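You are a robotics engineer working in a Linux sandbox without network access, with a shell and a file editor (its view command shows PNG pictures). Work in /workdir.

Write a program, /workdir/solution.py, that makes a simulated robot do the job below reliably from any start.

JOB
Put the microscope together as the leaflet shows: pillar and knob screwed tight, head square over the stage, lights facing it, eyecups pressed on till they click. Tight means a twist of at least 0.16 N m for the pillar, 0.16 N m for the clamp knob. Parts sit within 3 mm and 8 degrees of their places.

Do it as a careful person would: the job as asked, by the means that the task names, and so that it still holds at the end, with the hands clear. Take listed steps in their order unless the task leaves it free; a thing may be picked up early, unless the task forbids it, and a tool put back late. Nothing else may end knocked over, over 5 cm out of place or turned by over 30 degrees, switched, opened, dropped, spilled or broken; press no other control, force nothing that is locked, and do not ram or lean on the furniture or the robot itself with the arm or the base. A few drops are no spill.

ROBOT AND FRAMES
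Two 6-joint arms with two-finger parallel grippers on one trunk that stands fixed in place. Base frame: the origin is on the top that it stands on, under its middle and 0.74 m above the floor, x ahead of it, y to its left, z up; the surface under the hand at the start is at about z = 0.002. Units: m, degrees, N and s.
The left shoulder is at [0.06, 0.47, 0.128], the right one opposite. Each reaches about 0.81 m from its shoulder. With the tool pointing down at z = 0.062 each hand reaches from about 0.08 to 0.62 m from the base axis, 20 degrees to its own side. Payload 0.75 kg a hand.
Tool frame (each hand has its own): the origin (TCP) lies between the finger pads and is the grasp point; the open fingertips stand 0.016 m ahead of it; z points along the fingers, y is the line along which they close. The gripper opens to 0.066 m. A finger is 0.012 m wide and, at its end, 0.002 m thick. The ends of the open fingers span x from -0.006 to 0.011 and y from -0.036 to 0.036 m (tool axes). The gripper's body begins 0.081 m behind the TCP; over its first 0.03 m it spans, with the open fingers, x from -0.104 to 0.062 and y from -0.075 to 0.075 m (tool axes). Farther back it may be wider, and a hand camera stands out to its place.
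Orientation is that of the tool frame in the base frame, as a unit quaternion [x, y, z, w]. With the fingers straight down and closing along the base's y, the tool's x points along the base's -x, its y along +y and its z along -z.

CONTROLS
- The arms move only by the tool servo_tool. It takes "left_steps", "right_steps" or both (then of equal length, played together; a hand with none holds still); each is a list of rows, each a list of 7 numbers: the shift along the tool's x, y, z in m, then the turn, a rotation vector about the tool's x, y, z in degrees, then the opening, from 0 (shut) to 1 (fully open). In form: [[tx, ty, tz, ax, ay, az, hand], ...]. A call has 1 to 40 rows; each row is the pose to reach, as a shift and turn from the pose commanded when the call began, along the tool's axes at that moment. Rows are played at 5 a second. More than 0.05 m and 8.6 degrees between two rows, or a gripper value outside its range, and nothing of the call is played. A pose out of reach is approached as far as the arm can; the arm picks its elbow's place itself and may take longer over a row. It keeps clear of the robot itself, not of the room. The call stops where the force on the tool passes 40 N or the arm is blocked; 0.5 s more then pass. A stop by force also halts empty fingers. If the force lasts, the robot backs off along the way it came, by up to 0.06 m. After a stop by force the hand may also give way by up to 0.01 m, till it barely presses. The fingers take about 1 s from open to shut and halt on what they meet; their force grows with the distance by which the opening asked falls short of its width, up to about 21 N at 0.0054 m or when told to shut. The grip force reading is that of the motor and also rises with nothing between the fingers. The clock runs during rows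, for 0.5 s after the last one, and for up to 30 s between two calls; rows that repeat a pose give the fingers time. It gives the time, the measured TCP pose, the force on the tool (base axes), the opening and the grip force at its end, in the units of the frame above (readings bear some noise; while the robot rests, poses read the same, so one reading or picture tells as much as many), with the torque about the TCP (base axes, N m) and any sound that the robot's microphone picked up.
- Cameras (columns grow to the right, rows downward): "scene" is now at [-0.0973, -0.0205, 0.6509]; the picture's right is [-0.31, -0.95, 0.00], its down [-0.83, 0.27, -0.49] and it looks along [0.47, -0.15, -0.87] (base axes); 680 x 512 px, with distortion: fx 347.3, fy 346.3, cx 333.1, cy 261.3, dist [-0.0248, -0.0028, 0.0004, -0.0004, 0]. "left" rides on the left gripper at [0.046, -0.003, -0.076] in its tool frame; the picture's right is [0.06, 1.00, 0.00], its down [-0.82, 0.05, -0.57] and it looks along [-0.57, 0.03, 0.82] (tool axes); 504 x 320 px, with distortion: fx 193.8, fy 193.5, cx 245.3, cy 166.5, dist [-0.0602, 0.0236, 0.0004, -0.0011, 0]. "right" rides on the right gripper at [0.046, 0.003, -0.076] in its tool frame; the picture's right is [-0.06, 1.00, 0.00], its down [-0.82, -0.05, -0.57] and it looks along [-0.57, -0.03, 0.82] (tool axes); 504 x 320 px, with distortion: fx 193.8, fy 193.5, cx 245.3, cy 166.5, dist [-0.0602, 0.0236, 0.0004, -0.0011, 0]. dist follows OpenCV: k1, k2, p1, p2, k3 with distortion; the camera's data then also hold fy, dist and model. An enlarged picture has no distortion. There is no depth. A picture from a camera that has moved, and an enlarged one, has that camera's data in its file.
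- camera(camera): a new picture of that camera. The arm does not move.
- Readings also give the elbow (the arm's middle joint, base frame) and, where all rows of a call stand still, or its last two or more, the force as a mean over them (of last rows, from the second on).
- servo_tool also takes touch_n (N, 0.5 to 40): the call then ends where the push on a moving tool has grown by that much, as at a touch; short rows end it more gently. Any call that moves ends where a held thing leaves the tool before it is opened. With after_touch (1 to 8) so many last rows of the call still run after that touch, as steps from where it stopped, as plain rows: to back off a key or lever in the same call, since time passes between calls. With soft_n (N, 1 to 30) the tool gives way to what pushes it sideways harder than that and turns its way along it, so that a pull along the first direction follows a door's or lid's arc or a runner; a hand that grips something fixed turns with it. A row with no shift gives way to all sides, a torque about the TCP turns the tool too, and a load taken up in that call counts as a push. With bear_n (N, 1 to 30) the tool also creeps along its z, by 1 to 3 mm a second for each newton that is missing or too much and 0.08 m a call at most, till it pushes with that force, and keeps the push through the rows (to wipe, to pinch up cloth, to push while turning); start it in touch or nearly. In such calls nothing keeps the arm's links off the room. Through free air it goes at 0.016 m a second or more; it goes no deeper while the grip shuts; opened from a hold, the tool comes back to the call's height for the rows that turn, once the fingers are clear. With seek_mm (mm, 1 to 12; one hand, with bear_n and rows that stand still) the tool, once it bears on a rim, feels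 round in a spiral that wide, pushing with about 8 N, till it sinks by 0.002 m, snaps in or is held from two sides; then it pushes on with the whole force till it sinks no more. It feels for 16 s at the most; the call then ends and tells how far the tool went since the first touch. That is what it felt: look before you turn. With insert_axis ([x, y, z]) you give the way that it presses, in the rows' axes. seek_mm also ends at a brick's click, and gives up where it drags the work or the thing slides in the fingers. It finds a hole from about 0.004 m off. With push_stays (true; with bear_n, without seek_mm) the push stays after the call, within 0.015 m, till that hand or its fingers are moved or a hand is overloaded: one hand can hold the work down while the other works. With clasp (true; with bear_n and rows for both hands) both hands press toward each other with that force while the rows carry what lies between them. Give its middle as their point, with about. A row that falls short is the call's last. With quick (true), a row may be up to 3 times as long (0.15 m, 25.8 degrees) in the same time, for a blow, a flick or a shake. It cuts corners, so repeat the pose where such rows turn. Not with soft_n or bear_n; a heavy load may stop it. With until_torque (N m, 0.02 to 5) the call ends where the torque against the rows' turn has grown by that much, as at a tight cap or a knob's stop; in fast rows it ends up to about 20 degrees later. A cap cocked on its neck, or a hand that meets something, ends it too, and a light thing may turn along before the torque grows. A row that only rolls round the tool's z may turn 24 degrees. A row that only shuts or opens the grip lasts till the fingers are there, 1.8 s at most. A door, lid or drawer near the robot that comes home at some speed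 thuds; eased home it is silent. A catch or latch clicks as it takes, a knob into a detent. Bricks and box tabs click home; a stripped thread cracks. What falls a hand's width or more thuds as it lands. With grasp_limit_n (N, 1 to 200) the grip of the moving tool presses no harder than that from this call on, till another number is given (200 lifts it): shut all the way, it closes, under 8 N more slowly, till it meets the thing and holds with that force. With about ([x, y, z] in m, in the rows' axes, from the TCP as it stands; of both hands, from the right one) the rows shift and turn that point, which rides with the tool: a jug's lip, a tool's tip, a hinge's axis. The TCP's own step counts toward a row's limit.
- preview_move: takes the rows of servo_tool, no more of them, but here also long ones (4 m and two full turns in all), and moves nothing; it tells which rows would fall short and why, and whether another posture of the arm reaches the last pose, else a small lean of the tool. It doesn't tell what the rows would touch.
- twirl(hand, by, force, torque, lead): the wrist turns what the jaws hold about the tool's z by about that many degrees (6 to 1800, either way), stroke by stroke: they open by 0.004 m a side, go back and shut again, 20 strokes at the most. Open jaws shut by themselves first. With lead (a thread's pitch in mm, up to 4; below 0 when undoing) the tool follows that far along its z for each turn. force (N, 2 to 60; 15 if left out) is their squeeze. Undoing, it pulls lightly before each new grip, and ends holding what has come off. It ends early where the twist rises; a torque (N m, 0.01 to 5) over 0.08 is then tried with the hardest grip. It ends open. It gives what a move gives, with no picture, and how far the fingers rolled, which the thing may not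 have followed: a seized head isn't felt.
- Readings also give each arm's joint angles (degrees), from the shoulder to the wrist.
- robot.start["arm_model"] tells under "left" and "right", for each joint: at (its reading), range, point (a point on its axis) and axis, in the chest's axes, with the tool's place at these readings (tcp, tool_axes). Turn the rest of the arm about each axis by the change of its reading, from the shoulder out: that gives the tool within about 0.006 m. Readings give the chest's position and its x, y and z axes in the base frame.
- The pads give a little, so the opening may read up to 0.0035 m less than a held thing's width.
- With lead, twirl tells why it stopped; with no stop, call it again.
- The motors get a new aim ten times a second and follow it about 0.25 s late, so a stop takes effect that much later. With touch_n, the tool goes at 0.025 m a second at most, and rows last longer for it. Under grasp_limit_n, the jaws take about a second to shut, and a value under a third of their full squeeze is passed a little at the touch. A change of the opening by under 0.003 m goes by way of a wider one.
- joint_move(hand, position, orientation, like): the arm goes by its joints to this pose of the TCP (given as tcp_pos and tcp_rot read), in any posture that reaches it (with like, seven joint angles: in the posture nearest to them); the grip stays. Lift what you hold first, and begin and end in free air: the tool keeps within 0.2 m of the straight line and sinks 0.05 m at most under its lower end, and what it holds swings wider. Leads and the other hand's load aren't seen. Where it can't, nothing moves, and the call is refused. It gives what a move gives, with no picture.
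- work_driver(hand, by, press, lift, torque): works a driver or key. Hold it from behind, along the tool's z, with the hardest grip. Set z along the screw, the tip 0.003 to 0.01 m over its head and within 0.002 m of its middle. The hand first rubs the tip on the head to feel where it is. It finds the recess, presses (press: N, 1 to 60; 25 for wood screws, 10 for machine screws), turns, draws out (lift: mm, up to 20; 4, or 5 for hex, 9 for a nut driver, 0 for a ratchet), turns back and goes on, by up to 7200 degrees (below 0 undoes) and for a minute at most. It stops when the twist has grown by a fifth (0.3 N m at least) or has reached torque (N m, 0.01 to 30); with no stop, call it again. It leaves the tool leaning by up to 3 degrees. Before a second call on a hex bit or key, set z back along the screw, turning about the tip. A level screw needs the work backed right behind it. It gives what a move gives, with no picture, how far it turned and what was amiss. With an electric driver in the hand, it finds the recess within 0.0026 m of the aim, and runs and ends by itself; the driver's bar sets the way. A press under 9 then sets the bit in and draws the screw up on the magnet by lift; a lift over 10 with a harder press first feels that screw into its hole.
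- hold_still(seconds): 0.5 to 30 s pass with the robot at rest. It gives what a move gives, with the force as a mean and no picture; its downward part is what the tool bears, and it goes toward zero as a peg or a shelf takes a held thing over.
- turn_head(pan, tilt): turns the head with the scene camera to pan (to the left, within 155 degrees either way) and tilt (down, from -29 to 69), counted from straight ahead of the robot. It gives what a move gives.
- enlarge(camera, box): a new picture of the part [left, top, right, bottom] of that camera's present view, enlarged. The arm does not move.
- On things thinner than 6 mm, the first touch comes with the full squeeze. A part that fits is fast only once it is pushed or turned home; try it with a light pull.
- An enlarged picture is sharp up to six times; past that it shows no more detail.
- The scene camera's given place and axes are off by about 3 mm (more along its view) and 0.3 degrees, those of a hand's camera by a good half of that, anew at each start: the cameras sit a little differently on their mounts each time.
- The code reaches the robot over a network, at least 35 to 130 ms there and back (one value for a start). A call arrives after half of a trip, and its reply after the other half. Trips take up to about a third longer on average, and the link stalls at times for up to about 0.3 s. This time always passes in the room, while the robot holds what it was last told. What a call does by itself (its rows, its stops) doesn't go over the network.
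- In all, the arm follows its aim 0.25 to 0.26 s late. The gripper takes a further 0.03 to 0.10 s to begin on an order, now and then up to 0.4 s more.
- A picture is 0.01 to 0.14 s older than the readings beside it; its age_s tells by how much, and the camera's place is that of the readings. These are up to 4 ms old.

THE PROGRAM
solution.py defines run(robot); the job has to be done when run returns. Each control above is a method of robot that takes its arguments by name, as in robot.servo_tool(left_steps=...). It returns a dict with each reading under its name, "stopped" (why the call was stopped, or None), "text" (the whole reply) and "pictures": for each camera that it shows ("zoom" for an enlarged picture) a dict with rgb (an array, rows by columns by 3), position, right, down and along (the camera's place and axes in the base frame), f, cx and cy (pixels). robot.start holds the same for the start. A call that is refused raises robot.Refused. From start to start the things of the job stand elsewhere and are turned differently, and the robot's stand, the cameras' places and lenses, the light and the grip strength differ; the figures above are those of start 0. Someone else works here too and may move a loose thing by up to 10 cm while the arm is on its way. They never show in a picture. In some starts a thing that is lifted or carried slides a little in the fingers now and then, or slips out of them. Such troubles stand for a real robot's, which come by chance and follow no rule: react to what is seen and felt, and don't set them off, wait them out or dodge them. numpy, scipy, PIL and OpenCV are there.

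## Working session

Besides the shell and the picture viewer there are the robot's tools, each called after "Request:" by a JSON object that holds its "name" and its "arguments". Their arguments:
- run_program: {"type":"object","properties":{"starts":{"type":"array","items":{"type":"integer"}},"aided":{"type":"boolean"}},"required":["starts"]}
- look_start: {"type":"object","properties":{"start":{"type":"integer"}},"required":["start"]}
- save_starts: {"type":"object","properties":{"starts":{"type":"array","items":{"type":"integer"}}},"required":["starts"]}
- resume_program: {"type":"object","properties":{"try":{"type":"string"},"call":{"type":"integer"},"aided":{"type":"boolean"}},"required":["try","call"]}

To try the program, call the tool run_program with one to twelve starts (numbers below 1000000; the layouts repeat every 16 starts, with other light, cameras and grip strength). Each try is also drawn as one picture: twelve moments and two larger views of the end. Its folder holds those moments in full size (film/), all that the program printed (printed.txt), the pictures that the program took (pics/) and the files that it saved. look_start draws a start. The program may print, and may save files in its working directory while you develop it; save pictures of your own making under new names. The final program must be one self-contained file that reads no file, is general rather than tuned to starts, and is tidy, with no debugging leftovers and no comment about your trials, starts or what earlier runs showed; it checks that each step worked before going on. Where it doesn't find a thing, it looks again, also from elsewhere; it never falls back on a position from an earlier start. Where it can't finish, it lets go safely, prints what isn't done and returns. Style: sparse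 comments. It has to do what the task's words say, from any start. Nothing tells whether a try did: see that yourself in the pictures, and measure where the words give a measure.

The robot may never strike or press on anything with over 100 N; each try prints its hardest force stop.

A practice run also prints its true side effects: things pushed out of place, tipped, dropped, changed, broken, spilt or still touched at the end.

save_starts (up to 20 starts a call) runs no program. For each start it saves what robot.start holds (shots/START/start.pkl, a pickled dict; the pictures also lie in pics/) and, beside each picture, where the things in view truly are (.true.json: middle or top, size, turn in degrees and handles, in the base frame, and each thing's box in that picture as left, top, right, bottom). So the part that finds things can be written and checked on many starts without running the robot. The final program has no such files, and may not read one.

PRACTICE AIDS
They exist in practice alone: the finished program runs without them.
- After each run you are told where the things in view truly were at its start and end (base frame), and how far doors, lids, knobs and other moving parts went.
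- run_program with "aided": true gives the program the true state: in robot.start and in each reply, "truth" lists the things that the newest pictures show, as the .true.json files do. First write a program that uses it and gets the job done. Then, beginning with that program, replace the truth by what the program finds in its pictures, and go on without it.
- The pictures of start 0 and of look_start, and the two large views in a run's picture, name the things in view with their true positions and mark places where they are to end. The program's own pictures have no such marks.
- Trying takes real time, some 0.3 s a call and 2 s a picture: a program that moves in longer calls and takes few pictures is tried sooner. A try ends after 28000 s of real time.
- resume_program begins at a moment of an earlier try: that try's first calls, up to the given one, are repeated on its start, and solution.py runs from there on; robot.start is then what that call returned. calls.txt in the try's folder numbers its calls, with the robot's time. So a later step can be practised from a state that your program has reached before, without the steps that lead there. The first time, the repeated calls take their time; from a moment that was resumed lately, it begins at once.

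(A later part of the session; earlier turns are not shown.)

```bash
cd /workdir && cat src/i_bench.py
```

```text
# ---------------------------------------------------------------- seeing the bench

AREA = (0.04, 0.62, -0.6, 0.27)
SIGHT = (-0.05, 0.76, -0.68, 0.36)
PARK = {'left': (0.27, 0.45, 0.3), 'right': (0.27, -0.56, 0.3)}
LOOKOUTS = [('right', 0.24, -0.46), ('right', 0.44, -0.42), ('right', 0.2, -0.22), ('left', 0.26, 0.2), ('right', 0.42, -0.16)]
BASE_DOUBT = doubt((1, 1, 0.1), (0.05, 0.05, 0.5))


class Lost(Trouble):
    def __init__(self, part, how='is not where it was'):
        super().__init__(f'the {part.kind} {how}')
        self.part = part


def stack_doubts(host):
    """How a fitted part and those that carry it may have moved on one another."""
    if host.parent is None:
        return {host: BASE_DOUBT} if host.mesh else {}
    swivel = host.T[:3, :3] @ SLEEVE if host.kind == 'bracket' else np.zeros(3)
    return {host: doubt(0.5, (0.5, 0.5, 2.5), pivot=swivel)} | stack_doubts(host.parent)


def held_doubt(arm, slip=1.0):
    """How a part can have moved between the fingers."""
    pivot = apply(arm.T, vec(0, 0, 0.01)) - arm.held.T[:3, 3]
    return doubt(vec(2.5 * slip, 0.3, 2.5 * slip), vec(0.4, 6 * slip, 0.6), arm.T, pivot)


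def find_slip(arm, views, others):
    """Tells whether the views show the held part better after a slide between the fingers, and takes that up."""
    part, before = arm.held, arm.held.local
    weights = [np.sqrt(colour_share(view, part, others)[1] + 0.01) for view in views]
    score = lambda: np.average([quality(view, part, others) for view in views], weights=weights)
    best = (score() + 0.05, before)
    for turn, x, z in itertools.product(range(-45, 46, 15), (-0.006, 0, 0.006), (0, 0.006, 0.012)):
        part.local = shift(x, 0, z) @ turned(before, EY, turn, vec(0, 0, 0.008))
        fit(views, [part], {part: held_doubt(arm)}, others, (5, 3, 1.5), most=100)
        best = max(best, (score() - abs(turn) / 1000, part.local), key=lambda b: b[0])
    part.local = best[1]
    return best[1] is not before


def pointing_down(side, place):
    place = vec(*place)
    return pose(tool_axes(-EZ, level(heading(place - SHOULDER[side]) + 90)), place)


def corners(body):
    return apply(body.T, body.mesh.points[::5])


def blot(image, top, bodies):
    for body in bodies:
        hull = cv2.convexHull(top.project(apply(body.T, body.mesh.points)).astype(np.int32))
        cv2.fillConvexPoly(image, hull, 0)
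        cv2.polylines(image, [hull], True, 0, 9)
    return image


def leaflet_dots(top, bodies):
    """Points on the sheets that lean against the wall, and on the wall behind them."""
    rgb = top.rgb
    paper = (np.ptp(rgb, axis=2) < 0.2 * rgb.max(2)).astype(np.uint8)
    paper = cv2.morphologyEx(paper, cv2.MORPH_CLOSE, np.ones((9, 9)))
    paper = blot(paper, top, [b for b in bodies if b.kind in ('base', 'head', 'bracket', 'pillar')])
    paper = cv2.morphologyEx(paper, cv2.MORPH_OPEN, np.ones((60, 50)))
    labels = cv2.connectedComponents(paper)[1]
    paper = np.isin(labels, labels[0][labels[0] > 0])
    paper[int((SIGHT[1] - 0.36) * MAP_SCALE):] = False
    u = np.arange(0, paper.shape[1], 5)
    u = u[paper[:, u].any(0)]
    if not len(u):
        return np.zeros((0, 3))
    feet = np.column_stack([SIGHT[1] - (len(paper) - paper[::-1, u].argmax(0)) / MAP_SCALE, SIGHT[3] - u / MAP_SCALE, 0 * u])
    sheets = feet[:, None] + np.linspace(0, 1, 60)[:, None] * vec(0.16, 0, 0.27)
    wall = np.stack(np.meshgrid(np.percentile(feet[:, 0], 50) + 0.16, np.arange(-0.7, 0.5, 0.01), np.arange(0, 0.6, 0.01)), -1)
    return np.vstack([sheets.reshape(-1, 3), wall.reshape(-1, 3)])


def neighbour_dots(top):
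    """Points round the instruments and the shelf that line the wall on the next desk, to the right of the mat."""
    r, g, b = np.moveaxis(top.rgb, 2, 0)
    v, u = np.nonzero(cv2.morphologyEx(((g > 1.25 * r) & (g > b)).astype(np.uint8), cv2.MORPH_OPEN, np.ones((25, 25))))
    if not len(u):
        return np.zeros((0, 3))
    corner = vec(SIGHT[1] - v.max() / MAP_SCALE, SIGHT[3] - u.max() / MAP_SCALE, 0)
    return corner + Mesh(block((315, -350, 0), (560, -55, 95), ROBOT), block((440, -350, 0), (560, -50, 450), ROBOT)).dots(8 * MM)


def bare_spots(top, bodies):
    """Places on the table, each with the distance to the nearest edge that is not one of these bodies'."""
    smooth = cv2.GaussianBlur(top.rgb, (0, 0), 1.2)
    slope = np.linalg.norm(np.dstack([cv2.Sobel(smooth, -1, *d) for d in ((1, 0), (0, 1))]), axis=2)
    plain = (blot(slope, top, bodies) < 0.25) & top.seen
    clear = cv2.distanceTransform(plain.astype(np.uint8), cv2.DIST_L2, 5) / MAP_SCALE
    places = np.array([(x, y, 0) for x in np.arange(0.1, 0.5, 0.02) for y in np.arange(-0.5, 0.11, 0.02)])
    u, v = top.project(places).astype(int).T
    return places, clear[v, u]


class Bench:
    """Keeps track of the parts and the hands by what the cameras show."""

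    def __init__(self, robot):
        self.robot = robot
        self.arms = {side: Arm(robot, side) for side in ('right', 'left')}
        self.missing = [Body(MESHES[kind], kind=kind) for kind, n in COUNT.items() for _ in range(n)]
        self.base = self.missing[0]
        self.parts, self.inspected, self.shunned, self.refuted = [], [], [], []
        self.walls, self.scene = np.zeros((0, 3)), None

    def loose(self):
        return [p for p in self.parts if p.parent is None and p.kind in PINCHES]

    def room(self, *without):
        return Room([p for p in self.parts if p not in without], self.walls, self.scene.T[:3, 3], self.shunned)

    def robot_bodies(self, whole=False):
        return [Body(MAST)] + [b for arm in self.arms.values() for b in [arm.hand] + arm.fingers + (arm.links() if whole else [])]

    def carry(self, arm, T):
        room = self.room(arm.held)
        stations = route(room, arm, T)
        if not stations:
            arm.follow(arm.paced(escape(room, arm), 0.02))
            stations = route(room, arm, T)
        if not stations:
            raise Trouble(f'the {arm.side} arm has no clear way')
        arm.follow(arm.paced(stations, 0.03 if arm.held else 0.04))

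    def roomy(self, arm, T):
        q = arm.joints(T)
        return q is not None and self.room().clearance(arm, q) > 0.012

    def park(self, arm):
        T = pointing_down(arm.side, PARK[arm.side])
        if norm(arm.T[:3, 3] - T[:3, 3]) > 0.05:
            self.carry(arm, T)

    def take_turn(self, arm):
        for other in self.arms.values():
            if other is not arm:
                self.park(other)
        if not arm.calibrated:
            self.calibrate(arm)

    def chart(self):
        views = [self.scene.view(balance=not self.parts)]
        x0, x1, y0, y1 = AREA
        box = zoom_box(views[0], np.array([[x, y, z] for x in (x0, x1) for y in (y0, y1) for z in (0, 0.1)]), 0)
        return views + self.scene.tiles(box, 3, 3)

    def survey(self):
        """Clears the view, finds the parts, and corrects the scene camera's place by them."""
        for arm in self.arms.values():
            out = arm.T[:3, 3] - SHOULDER[arm.side]
            lifted = SHOULDER[arm.side] * (1, 1, 0) + level(heading(out)) * min(norm(out[:2]), 0.38) + EZ * max(0.3, arm.T[2, 3])
            stations = [arm.near(pointing_down(arm.side, p)) for p in (lifted, PARK[arm.side])]
            arm.follow(arm.paced([arm.q] + stations, 0.04))
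        for pan, tilt in (-22, 56), (-32, 52), (-12, 60):
            self.robot.turn_head(pan=pan, tilt=tilt)
            self.scene = Eye(self.robot, 'scene', self.robot.camera(camera='scene')['pictures']['scene'])
            views = self.chart()
            self.find(map_of(views, SIGHT, self.walls), AREA, mishaps=False)
            if self.base in self.parts:
                break
        else:
            raise Trouble('the base was not found')
        free = {p: lying_doubt(p) for p in self.parts}
        free[self.base], free[self.scene] = doubt((6, 6, 0.1), (0.05, 0.05, 5)), doubt(4, 0.4)
        fit(views[1:] + self.scene.zoom(corners(self.base)), self.parts, free, reaches=(3, 2, 1.2, 1))
        top = map_of(views, SIGHT, self.walls)
        self.walls = np.vstack([leaflet_dots(top, self.parts), neighbour_dots(top)])
        self.inspected = [p for p in self.parts if p.kind in SQUAT]
        self.find(map_of(views, SIGHT, self.walls))
        self.spots = bare_spots(top, self.parts)

    def find(self, top, area=SIGHT, mishaps=True):
        """Takes up those of the missing parts that the map shows."""
        wanted = [p.kind for p in self.missing if p.parent is None]
        if not wanted:
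            return
        maps, offers = edge_maps(top), [guess for guess in self.guesses() if guess[0] in wanted]
        for kind in dict.fromkeys(wanted):
            offers += [(kind, T, -0.05 * (k > 0)) for k, poses in enumerate(self.lies(top, maps, kind, area, mishaps)) for T in poses
                       if self.base in self.missing or grounded(kind, T, self.base)]
        for body in detect(top, wanted, self.parts + self.robot_bodies(), offers, self.refuted):
            part = next(p for p in self.missing if p.kind == body.kind and p.parent is None)
            part.T = resting('base', EZ, heading(body.T[:3, 0]), body.middle, TABLE) if part is self.base else body.T
            self.parts += [p for p in self.missing if p.rides_on(part)]
            self.missing = [p for p in self.missing if p not in self.parts]

    def lies(self, top, maps, kind, area, mishaps):
        """Lists of likely poses: as the part usually rests, and after a mishap as it may have fallen, on the base or by the mast."""
        yield scan(top, maps, kind, USUAL[kind], area, 0.001)
        if mishaps and kind in PINCHES:
            x, y, _ = self.base.middle
            for up in FALLEN[kind]:
                yield scan(top, maps, kind, [up], area, 0.001)
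            yield scan(top, maps, kind, USUAL[kind] + FALLEN[kind], (x - 0.1, x + 0.1, y - 0.1, y + 0.1), 0.021)
            yield [resting(kind, EZ, 0, level(a) * d * MM) for a in range(-130, 131, 10) for d in (34, 42, 50, 58) if kind == 'plate']

    def guesses(self):
        return [(p.kind, p.T, 0.01) for p in self.missing if p.local[:3, 3].any()]

    def forget(self, part):
        part.attach(None)
        self.missing += [p for p in self.parts if p.rides_on(part)]
        self.parts = [p for p in self.parts if p not in self.missing]
        self.inspected = [p for p in self.inspected if p in self.parts]

    def strays(self, view, least, parts):
        """The parts that the view should show plainly, but does not."""
        others = self.parts + self.robot_bodies(whole=True)
        return [p for p in parts if colour_share(view, p, others)[1] > (0.3 if p is self.base else 0.8) and quality(view, p, others) < least]

    def watch(self):
        for part in self.strays(self.scene.view(), 0.3, self.loose() + [self.base]):
            raise Lost(part)

    def verify(self, top, parts, doubts, least=0.5):
        """Follows the parts that have moved a little, and forgets those that are gone."""
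        for part in self.strays(top, 0.65, parts):
            fit([top], list(doubts(part)), doubts(part), self.parts, (5, 3, 1.5))
        for part in self.strays(top, least, parts):
            self.forget(part)

    def review(self):
        """Looks the bench over again, and finds the parts that are no longer where they were."""
        for arm in self.arms.values():
            self.park(arm)
        top = map_of(self.chart(), SIGHT, self.walls)
        self.verify(top, [self.base] * (self.base in self.parts), lambda part: {part: BASE_DOUBT / 4})
        if self.base in self.missing:
            self.find(top, mishaps=False)
        self.verify(top, [p for p in self.parts if p.parent and p.rides_on(self.base)], stack_doubts, 0.35)
        self.verify(top, [p for p in self.parts if p.parent is None and p is not self.base], lambda part: {part: 4 * lying_doubt(part)})
        self.find(top)
        self.spots = bare_spots(top, self.parts)

    def search(self, kind):
        """Looks for a part with the hands' cameras, from one place after another."""
        part = next(p for p in self.missing if p.kind == kind)
        aim = part.middle if part.local[:3, 3].any() else vec(0.35, -0.15, 0)
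        for side, x, y in sorted(LOOKOUTS, key=lambda at: abs(norm(aim[:2] - at[1:]) - 0.22)):
            arm = self.arms[side]
            T = pose(tool_axes(-EZ, level(heading(aim - (x, y, 0)) + 90)), (x, y, 0.3))
            if arm.held or not self.roomy(arm, T):
                continue
            self.take_turn(arm)
            arm.opening = WIDEST
            self.carry(arm, T)
            views = [arm.eye.view()]
            views += arm.eye.tiles([0, 0, *views[0].size], 2, 2)
            self.align(arm, views[0])
            self.find(map_of(views, SIGHT, self.walls))
            if sum(p.kind == kind for p in self.missing) == 0 or part in self.parts:
                return
        raise Trouble(f'the {kind} is nowhere to be seen')

    def calibrate(self, arm):
        """Finds where the hand truly is, from over the table, and where its camera sits on it."""
        aim = self.base.middle if arm.side == 'right' else vec(0.24, 0.1, 0)
        arm.opening = WIDEST
        self.carry(arm, pointing_down(arm.side, aim * (1, 1, 0) + (0, -0.04 if arm.side == 'right' else 0.04, 0.24)))
        wide = arm.eye.view(balance=True)
        tips = np.vstack([apply(f.T, np.array([[0, 0, 0.016], [0, 0, -0.02]])) for f in arm.fingers])
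        fit(arm.eye.zoom(tips, 25), arm.fingers, {arm.eye: doubt(1.5, 0.1)}, reaches=(3, 2, 1))
        covariance = self.align(arm, wide)[1]
        if covariance is None:
            raise Trouble(f'the {arm.side} camera does not show the parts')
        arm.learn(covariance)
        arm.calibrated = True

    def sight(self, arm, views, landmarks, subjects, reaches, priors):
        """Fits the hand and the subjects, allowing for small errors in the landmarks' places."""
        loose = {b: doubt(2, 2) if b.kind == 'light' else doubt(0.8, 0.5) for b in landmarks if b not in subjects and b is not self.base}
        kept = {b: b.local for b in loose}
        share, covariance = fit(views, [b for b in dict.fromkeys([*subjects, *landmarks]) if b.mesh], {arm.hand: arm.doubt()} | subjects | loose,
                                self.parts + self.robot_bodies(), reaches, priors, most=160)
        for b, local in kept.items():
            b.local = local
        return share, covariance[:6, :6]

    def align(self, arm, view):
        """Corrects the hand's pose by all that its camera shows."""
        shown = [p for p in self.parts if not p.rides_on(arm.hand) and view.shows(view.project(p.middle), -40)]
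        prior, best = arm.T, (0.0, arm.T, None)
        root, chance = np.linalg.cholesky(np.linalg.inv(arm.doubt())), np.random.default_rng(0)
        reaches = (10, 5, 2.5, 1.5) if arm.calibrated else (25, 15, 8, 4, 2)
        for attempt in range(12 if shown else 0):
            arm.hand.T = moved(prior, root @ chance.normal(size=6) * (attempt > 0))
            share, covariance = self.sight(arm, [view], shown, {}, reaches, {arm.hand: prior})
            best = max(best, (share, arm.T, covariance), key=lambda b: b[0])
            if best[0] > (0.6 if arm.calibrated else 0.7) - 0.02 * attempt:
                break
        arm.hand.T = best[1] if best[0] > 0.35 else prior
        return shown, best[2] if best[0] > 0.35 else None

    def portrait(self, part):
        """The scene camera's view of a resting part, for use when a hand hides it."""
        views = self.scene.zoom(corners(part), 14)
        for view in views:
            view.robot_then = [Body(b.mesh, b.T) for b in self.robot_bodies(whole=True)]
        return views

    def inspect(self, part):
        """Finds how a part lies and how high, by looking at it from a second place."""
        arms = sorted(self.arms.values(), key=lambda arm: norm(part.middle - SHOULDER[arm.side]) + 0.15 * (arm.side == 'left'))
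        for arm, (short, height) in itertools.product(arms, ((0.04, 0.2), (0.1, 0.2), (0.06, 0.27), (0.14, 0.28))):
            foot = SHOULDER[arm.side] * (1, 1, 0)
            out = (part.middle - foot) * (1, 1, 0)
            T = pointing_down(arm.side, foot + unit(out) * np.clip(norm(out) - short, 0.2, 0.47) + EZ * height)
            if self.roomy(arm, T):
                self.take_turn(arm)
                earlier = self.portrait(part)
                self.carry(arm, T)
                self.look(arm, {part: lying_doubt(part) / 9}, corners(part), earlier)
                break
        self.inspected.append(part)

    def ground(self, part):
        """Brings a part that seems to be sunk in the table back up, along the scene camera's line of sight."""
        back = self.scene.T[:3, 3] - part.middle
        part.T = shift(back / back[2] * max(-1.5 * MM - lowest(part), 0)) @ part.T

    def look(self, arm, subjects, focus, earlier=None, least=0.42):
        """Fits the hand and the subjects (a dict of their information matrices) to close views of the focus points."""
        wide = arm.eye.view()
        close = arm.eye.zoom(focus, 25)
        far = self.scene.zoom(focus, 14) if earlier is None else earlier
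        priors = {b: b.local for b in [arm.hand, self.scene, *subjects]}
        shown = self.align(arm, wide)[0]
        views, others = [wide] + close + far, self.parts + self.robot_bodies()
        for part in subjects:
            if part.kind == 'light' or part.kind in SQUAT and part.parent is None and part not in self.inspected:
                find_lie(part, subjects[part], views, others)
                priors[part] = part.local
        fit([wide] + far, list(subjects), subjects, others, (8, 5, 3), priors)
        parallax = {self.scene: doubt(0.1, 0.1, pivot=self.base.middle - self.scene.T[:3, 3])} if far else {}
        covariance = self.sight(arm, views, shown, subjects | parallax, (3, 1.8, 1), priors)[1]
        score = lambda body: max(quality(v, body, others) for v in views if not v.robot_then)
        if arm.held in subjects and score(arm.held) < 0.72 and find_slip(arm, [wide] + far, others):
            priors[arm.held] = arm.held.local
            covariance = self.sight(arm, views, shown, subjects | parallax, (3, 1.8, 1), priors)[1]
        scores = {b: score(b) for b in subjects}
        lost = [b for k, b in enumerate(subjects) if scores[b] < (0.3 if k else least)]
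        if lost:
            for b, local in priors.items():
                b.local = local
            raise Lost(lost[0])
        arm.learn(covariance)
        for part in set(subjects) & set(self.loose()):
            self.ground(part)
        return scores
```

```bash
cd /workdir && cat src/g_arm.py; cat src/d_parts.py
```

```text
# ---------------------------------------------------------------- the arms

WIDEST = 0.066
PLAY = vec(0.32, 0.46, 0.53, 0.21, 0.11, 0.33)  # degrees by which friction keeps each joint behind its aim
STIFFNESS = 2000  # N for each m by which the aim lies too deep
SAG = vec(0, -0.65, -0.55, 0.1, 0, 0)


class Trouble(Exception):
    pass


def fell_short(reply):
    return 'out of reach' in reply['text']


def zoom_box(view, points, border):
    at = view.project(points)
    low, high = np.maximum(at.min(0) - border, 0), np.minimum(at.max(0) + border, view.size)
    return [int(v) for v in np.r_[low, high]] if np.all(high - low > 12) else None


class Eye(Body):
    """One of the robot's cameras, on the head or on an arm."""

    def __init__(self, robot, name, picture, hand=None):
        super().__init__(parent=hand)
        self.robot, self.name = robot, name
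        self.T, self.white = camera_pose(picture), white_of(picture)
        self.lens = view_of(picture, self, self.white)

    def view(self, balance=False):
        picture = self.robot.camera(camera=self.name)['pictures'][self.name]
        if balance:
            self.white = white_of(picture)
        return view_of(picture, self, self.white)

    def zoom(self, points, border=8):
        """A list with an enlarged view of the points, or with none if they are out of sight."""
        box = zoom_box(self.lens, points, border)
        return [view_of(self.robot.enlarge(camera=self.name, box=box)['pictures']['zoom'], self, self.white)] if box else []

    def tiles(self, box, across, down):
        us, vs = np.linspace(box[0], box[2], across + 1), np.linspace(box[1], box[3], down + 1)
        pairs = [np.array([[us[i], vs[j]], [us[i + 1], vs[j + 1]]]) for i in range(across) for j in range(down)]
        return [view for pair in pairs for view in self.zoom(self.lens.eye + self.lens.rays(pair), 3)]


class Arm:
    """An arm, with a running estimate of how its true joints and hand differ from their readings."""

    def __init__(self, robot, side):
        self.robot, self.side = robot, side
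        self.hand = Body(PALM)
        self.fingers = [Body(mesh, parent=self.hand) for mesh in FINGERS]
        self.error = np.zeros(12)
        self.spread = np.diag(np.r_[1.2, 1.2, 1.5, 2.2, 2.5, 2.5, [3 * MM] * 3, [0.006] * 3] ** 2)
        self.q, self.held, self.grasp, self.opening, self.pinch = None, None, None, WIDEST, WIDEST
        self.calibrated, self.clicked, self.drags = False, False, []
        self.read(robot.start)
        self.aim, self.play = self.q, PLAY
        self.eye = Eye(robot, side, robot.start['pictures'][side], self.hand)

    @property
    def T(self):
        return self.hand.T

    def true(self, q):
        return moved(chain(self.side, q + self.error[:6])[0], self.error[6:])

    def reach(self, poses, margin=1.0):
        """The readings at which the hand truly has these poses; NaN where it can't."""
        q = joints_for(self.side, rot(-self.error[9:]) @ poses[..., :3, :3], poses[..., :3, 3] - self.error[6:9]) - self.error[:6]
        good = np.all((q > LIMITS[:, 0] + margin) & (q < LIMITS[:, 1] - margin), -1) & (q[..., 4] > 8)
        return np.where(good[..., None], q, np.nan)

    def joints(self, T, margin=1.0):
        q = self.reach(T, margin)
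        return None if np.isnan(q).any() else q

    def near(self, T):
        q = self.joints(T, -5)
        if q is None:
            raise Trouble(f'the {self.side} arm does not reach')
        return q

    def note(self, T, q):
        """Takes up a reading of the tool's pose, with joint angles that are near it."""
        weight = np.repeat([1 / (0.1 * MM), 1 / 0.001], 3)
        J = weight[:, None] * jacobian(self.side, q)
        q = q + np.linalg.solve(J.T @ J + np.eye(6) / 0.3 ** 2, J.T @ (weight * gap(chain(self.side, q)[0], T)))
        if self.q is not None:
            travel = np.abs(q - self.q)
            self.spread += np.diag(np.r_[0.03 ** 2 * (travel + travel.mean()), np.repeat([0.1 * MM, 0.0002], 3) ** 2 * (travel.sum() + 10)])
        self.q, self.hand.T = q, self.true(q)

    def read(self, reply):
        value = lambda name: reply[f'{self.side}_{name}']
        self.note(pose(Rotation.from_quat(value('tcp_rot')).as_matrix(), value('tcp_pos')),
                  np.delete(value('joint angles'), 2) * MIRROR[self.side])
        self.width, self.force, self.torque = value('grip_width'), vec(*value('force')), vec(*value('torque'))
        for finger, sign in zip(self.fingers, (1, -1)):
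            finger.local = shift(0, sign * self.width / 2, 0)
        return reply

    def slopes(self):
        return np.hstack([jacobian(self.side, self.q + self.error[:6]), np.eye(6)])

    def doubt(self):
        A = self.slopes()
        return np.linalg.inv(A @ self.spread @ A.T)

    def learn(self, covariance):
        """Takes up the hand's pose as the pictures have just shown it."""
        A, seen = self.slopes(), self.T
        before = A @ self.spread @ A.T
        gain = self.spread @ A.T @ np.linalg.inv(before)
        self.error += gain @ gap(self.true(self.q), seen)
        self.error[6:] += gap(self.true(self.q), seen)
        self.spread += gain @ (covariance + np.linalg.inv(doubt(0.4, 0.12)) - before) @ gain.T

    def links(self):
        """Bodies that enclose the upper arm and the forearm."""
        places = chain(self.side, self.q)[1]
        return [Body(LINK, pose(swing(EZ, b - a), a)) for a, b in zip(places[1:3], places[2:4])]

    def servo(self, rows, aim=None, **options):
        reply = self.read(self.robot.servo_tool(**{self.side + '_steps': [[float(v) for v in row] for row in rows]}, **options))
        self.clicked |= any(f'heard: {sound}' in reply['text'] for sound in ('snap', 'click'))
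        if 'commanded pose is now the measured' in reply['text']:
            self.aim = self.q - SAG
        elif fell_short(reply):
            self.aim = self.q
        elif aim is not None:
            self.aim = aim
        return reply

    def stay(self, rows=1, **options):
        return self.servo([[0] * 6 + [self.opening / WIDEST]] * rows, **options)

    def grip(self, opening, newtons=200):
        self.opening = min(opening, WIDEST)
        self.stay(2, grasp_limit_n=newtons)
        self.pinch = self.width

    def slipped(self):
        return self.held is not None and self.opening == 0 and abs(self.width - self.pinch) > 3 * MM

    def press(self, newtons, rows=5, slide=np.zeros(3), **options):
        """Pushes straight down, at one place or along a level slide."""
        now, lower, onward = (chain(self.side, q)[0] for q in (self.q, *(self.near(shift(d) @ self.T) for d in (-0.01 * EZ, slide))))
        axis, step = (apply(inv(now), T[:3, 3]) for T in (lower, onward))
        steps = [np.r_[step * k / rows, 0, 0, 0, self.opening / WIDEST] for k in range(1, rows + 1)]
        reply = self.servo(np.round(steps, 6), bear_n=newtons, insert_axis=[float(v) for v in unit(axis)], **options)
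        sunk = self.near(raised(self.T, -newtons / STIFFNESS))
        if not reply['stopped']:
            self.aim = sunk + np.clip(8 * (sunk - self.q), -self.play, self.play)

    def touch_down(self, newtons):
        before = np.inf
        while self.T[2, 3] < before - 1.5 * MM:
            before = self.T[2, 3]
            self.press(newtons)

    def relax(self):
        """Takes the aim back to where the arm stands, so that it presses on nothing."""
        step = inv(chain(self.side, self.aim + SAG)[0]) @ chain(self.side, self.q + SAG)[0]
        self.servo([np.r_[s * step[:3, 3], s * np.degrees(rotvec(step)), self.opening / WIDEST] for s in (0.5, 1)], self.q)

    def roll(self, to, stride=23, **options):
        """Turns the last joint to that angle; tells whether something stopped it."""
        steps = np.linspace(0, to - self.aim[5], int(abs(to - self.aim[5]) / stride) + 2)[1:]
        stopped = self.servo([[0, 0, 0, 0, 0, a, self.opening / WIDEST] for a in steps], **options)['stopped']
        self.aim = np.r_[self.aim[:5], self.q[5]]
        return bool(stopped)

    def twist(self, degrees):
        """Turns a little further, and gives the twist on the held part, without the wrist's own drag."""
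        self.servo([[0, 0, 0, 0, 0, degrees, self.opening / WIDEST]], self.aim + np.r_[0, 0, 0, 0, 0, degrees])
        return self.torque[2] - np.clip(np.median(self.drags or [0.1]), 0.04, 0.2)

    def follow(self, path, touching=False):
        """Plays joint angles, a row each, aiming ahead of the joints' friction."""
        while len(path):
            part, path = path[:20], path[20:]
            start, before, rows, play = self.q, self.q, [], self.play
            lead = old_lead = np.clip(self.aim - self.q, -play, play)
            origin = inv(chain(self.side, self.aim + SAG)[0])
            for q in part:
                lead = np.clip(lead + 8 * (q - before), -play, play)
                step, before = origin @ chain(self.side, q + lead + SAG)[0], q
                rows.append(np.r_[step[:3, 3], np.degrees(rotvec(step)), self.opening / WIDEST])
            reply = self.servo(rows, before + lead)
            if reply['stopped']:
                raise Trouble(f'the {self.side} arm was stopped: {reply["stopped"]}')
            if self.slipped():
                raise Trouble(f'the {self.held.kind} has slipped')
            if fell_short(reply):
                if norm(gap(self.T, self.true(before))[:3]) > 0.008:
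                    raise Trouble(f'the {self.side} arm falls short')
            elif not touching:
                if np.abs(before - start).max() < 2:
                    beyond = np.clip((self.q - before) * np.sign(lead), -0.2, 0.2) * (np.abs(lead - old_lead) > 1.5 * play)
                    self.play = np.clip(play - 0.2 * beyond, 0.4 * PLAY, 1.4 * PLAY)
                driven = (np.abs(self.q - start) > 0.25) & (np.abs(lead) == play)
                self.aim = self.q + np.where(driven, np.sign(lead) * self.play, np.clip(self.aim - self.q, -self.play, self.play))

    def paced(self, stations, stride):
        """Rows through the joint angles of the stations, with a gentle start and end."""
        fine = np.concatenate([np.linspace(a, b, int(np.abs(b - a).max() / 4) + 2) for a, b in zip(stations, stations[1:])])
        poses = [chain(self.side, q)[0] for q in fine]
        steps = np.array([gap(a, b) for a, b in zip(poses, poses[1:])])
        cost = np.maximum(np.linalg.norm(steps[:, :3], axis=1) / stride, np.degrees(np.linalg.norm(steps[:, 3:], axis=1)) / 6.5)
        way = np.r_[0, np.cumsum(cost + 1e-9)]
        speeds = np.r_[0.5, np.ones(int(way[-1])), 0.5] if way[-1] > 0.2 else np.ones(1)
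        marks = np.cumsum(speeds) / speeds.sum() * way[-1]
        return np.column_stack([np.interp(marks, way, column) for column in fine.T])

    def line(self, A, B, margin=1.0):
        """Joint angles along the straight line between two poses, or None."""
        d = gap(A, B)
        stations = [self.joints(moved(A, d * s), margin) for s in np.linspace(0, 1, int(norm(d[:3]) / 0.015) + 2)]
        if any(q is None for q in stations) or np.abs(np.diff(stations, axis=0)).max() > 45:
            return None
        return stations

    def glide(self, T, stride=0.015, touching=False):
        stations = self.line(self.T, T, -5)
        if stations is None:
            raise Trouble(f'the {self.side} arm has no straight way')
        self.follow(self.paced([self.q] + stations[1:], stride), touching)

    def settle(self, T, mm=0.8, point=np.zeros(3)):
        """Brings a point that rides on the hand to its place."""
        for tries in range(6):
            miss = apply(T, point) - apply(self.T, point)
            slack = mm * (1 + 0.1 * tries)
            if norm(miss * (1, 1, 0.6)) < slack * MM and np.degrees(norm(gap(self.T, T)[3:])) < max(slack, 0.8):
                break
            self.glide(T)


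# ---------------------------------------------------------------- the parts (sizes in mm)

STAGE, STUD, SOCKET, TUBE = -35.1, 61.9, 54.1, 31.0
NECK = [(0, 0, 36.8), (0, 0, 54.2), (3.9, 0, 62.3), (10, 0, 64.6)]


def socket(x, y, foot, top, colour):
    walls = [piece([(r, z)], colour, shift(x, y, 0), (half - r,) * 2, 12)[0]
             for r, half, z in ((5.5, 9.9, foot), (5.5, 9.9, top), (0.8, 6.7, top), (0.1, 5.2, top - 1.5), (0.1, 5.2, foot))]
    return np.concatenate(walls), [colour] * 4


MESHES = {
    'base': Mesh(
        piece([(0, 0), (21.6, 0), (21.6, 17), (0, 17)], WHITE, half=(48.4, 71.4), sides=16),
        piece([(36, 17), (36, 21), (32, 21), (30.5, 19.5), (30.5, 18.5), (0, 18.5)], [WHITE] * 4 + [BLACK], shift(0, STAGE, 0)),
        piece([(20.2, 17), (20.2, 20), (4.6, 20), (4.6, 30), (0, 30)], [WHITE, WHITE, STEEL, STEEL], shift(0, STUD, 0), sides=24),
        *[socket(x, STAGE, 17, 28.4, BLACK) for x in (-SOCKET, SOCKET)]),
    'plate': Mesh(piece([(0, 0), (29.8, 0), (29.8, 8), (0, 8)], BLUE, sides=48)),
    'light': Mesh(
        block((-4.75, -4.75, 0), (4.75, 4.75, 10), STEEL),
        piece([(0, 10), (7.8, 10), (7.8, 33.9), (5, 36.8), (0, 36.8)], BLACK, sides=24),
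        *[rod(a, b, 2.8, STEEL) for a, b in zip(NECK, NECK[1:])],
        piece([(0, 0), (4.4, 0), (6.9, 4.1), (6.9, 14.8), (5, 14.8), (0, 14.8)], [BLACK] * 4 + [STEEL],
              pose(rot(EY, 128), (9.2, 0, 64.8)), sides=24)),
    'pillar': Mesh(piece([(0, 0), (15, 0), (15, 95), (10, 95), (10, 138), (3.6, 138), (3.6, 148), (0, 148)], STEEL)),
    'bracket': Mesh(
        piece([(10.2, 0), (17, 0), (17, 44.5), (10.2, 44.5), (10.2, 0)], WHITE, shift(0, STUD - STAGE, 0)),
        piece([(25.3, 13.5), (31, 13.5), (31, 30), (25.3, 30), (25.3, 13.5)], WHITE),
        block((-15.8, 28.4, 1), (15.8, 82.5, 43.4), WHITE),
        *[rod((s * 15.9, 47.3, 23.6), (s * 28.5, 47.3, 23.6), 13.8, BLACK, 24) for s in (-1, 1)]),
    'knob': Mesh(piece([(0, 0), (9.9, 0), (9.9, 12.1), (16.6, 12.1), (16.6, 21.2), (14.9, 23), (0, 23)], BLACK)),
    'head': Mesh(
        piece([(0, 0), (24.3, 0), (24.3, 10.5), (24.3, 15), (24.3, 42.3)], [BLACK, BLACK, WOOD, BLACK]),
        piece([(0, 42.3), (16, 42.3), (16, 74.6), (11, 79.7), (0, 79.7)], WHITE, half=(32, 11.5), sides=16),
        *[piece([(14.9, 79.7), (14.9, 103), (12.6, 103), (11.6, 101), (11.6, 81), (0, 81)], BLACK, shift(x, 0, 0))
          for x in (-TUBE, TUBE)]),
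    'eyepiece': Mesh(piece([(0, 0), (11.35, 0), (11.35, 18.8), (14.7, 18.8), (14.7, 32.8), (12.9, 32.8), (12.9, 37.3),
                            (11.8, 39.2), (8, 39.2), (0, 39.2)], [STEEL] * 2 + [BLACK] * 6 + [BLUE])),
    'eyecup': Mesh(piece([(13.8, 0), (16.5, 0), (16.5, 5), (19, 18.8), (15.5, 18.8), (13.8, 5), (13.8, 0)],
                         [GREY, BLACK, BLACK, GREY, GREY, GREY])),
    'rack': Mesh(
        piece([(0, 0), (3, 0), (3, 10), (0, 10)], WOOD, half=(25, 82), sides=8),
        *[socket(0, y, 10, 22, WOOD) for y in (-61, 0)], rod((0, 61, 10), (0, 61, 20), 5, WOOD)),
}
COUNT = {'base': 1, 'head': 1, 'bracket': 1, 'rack': 1, 'pillar': 1, 'plate': 1, 'eyepiece': 2, 'eyecup': 2, 'knob': 1, 'light': 2}
ROUND = ('plate', 'pillar', 'knob', 'eyepiece', 'eyecup')
FLAT = ('rack', 'plate')
SQUAT = ('knob', 'eyepiece', 'eyecup')
SLEEVE = vec(0, STUD - STAGE, 0) * MM

# The directions in a part that can point up when it rests: the usual ones, and those after a fall.
USUAL = {kind: [EZ] for kind in COUNT} | {
    'pillar': [EZ, vec(1, 0, 0)],
    'light': [vec(-0.96, 0, 0.28)] + [vec(x, s * y, z) for x, y, z in ((-0.07, 1, 0.02), (-0.7, 0.7, 0.1), (0.6, 0.8, 0)) for s in (-1, 1)]}
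FALLEN = {kind: [] for kind in COUNT} | {
    'eyepiece': [vec(1, 0, 0.17), EX, -EZ], 'eyecup': [vec(1, 0, 0.13), -EZ], 'knob': [vec(0.88, 0, 0.48), EX, -EZ],
    'head': [vec(0.87, 0, 0.49), EX, EY, vec(0, 0.94, 0.35), vec(0, 0.94, -0.35), -EZ],
    'bracket': [EX, -EX] + [0.4 * level(a) + EZ for a in range(0, 360, 60)]}

FINGER = [(-81, -25, 22, 5.7, 21.5), (-61, -25, 23, 5.7, 21.5), (-54, -26, 29, 5, 21), (-47, -24, 27, 4.4, 19),
          (-41, -22, 20.5, 3.8, 17), (16.3, -2.5, 7.7, 0, 2.6)]
FINGERS = [Mesh(loft(FINGER, ROBOT)), Mesh(loft([(z, x0, x1, -y1, -y0) for z, x0, x1, y0, y1 in FINGER], ROBOT))]
PALM = Mesh(block((-32, -75, -111), (32, 75, -81), ROBOT), block((30, -16, -111), (62, 16, -64), ROBOT),
            block((-104, -30, -155), (-30, 30, -88), ROBOT), block((-45, -45, -240), (45, 45, -111), ROBOT))
MAST = Mesh(piece([(50, 0), (50, 45), (38, 50), (27, 75), (27, 110), (0, 110)], ROBOT, shift(4, 0, 0)),
            rod((0, 0, 100), (-150, 0, 500), 15, ROBOT))
FOOT = Mesh(piece([(105, 0), (105, 25), (68, 25), (68, 170), (0, 170)], ROBOT))
LINK = Mesh(rod((0, 0, -50), (0, 0, 350), 60, ROBOT))


def resting(kind, up, yaw=0.0, at=(0, 0), floor=0.001):
    """The pose of a part that lies on the floor with its middle over a point."""
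    mesh, R = MESHES[kind], rot(EZ, yaw) @ swing(up, EZ)
    return pose(R, np.r_[at[:2] - (R @ mesh.middle)[:2], floor - (mesh.points @ R[2]).min()])
```

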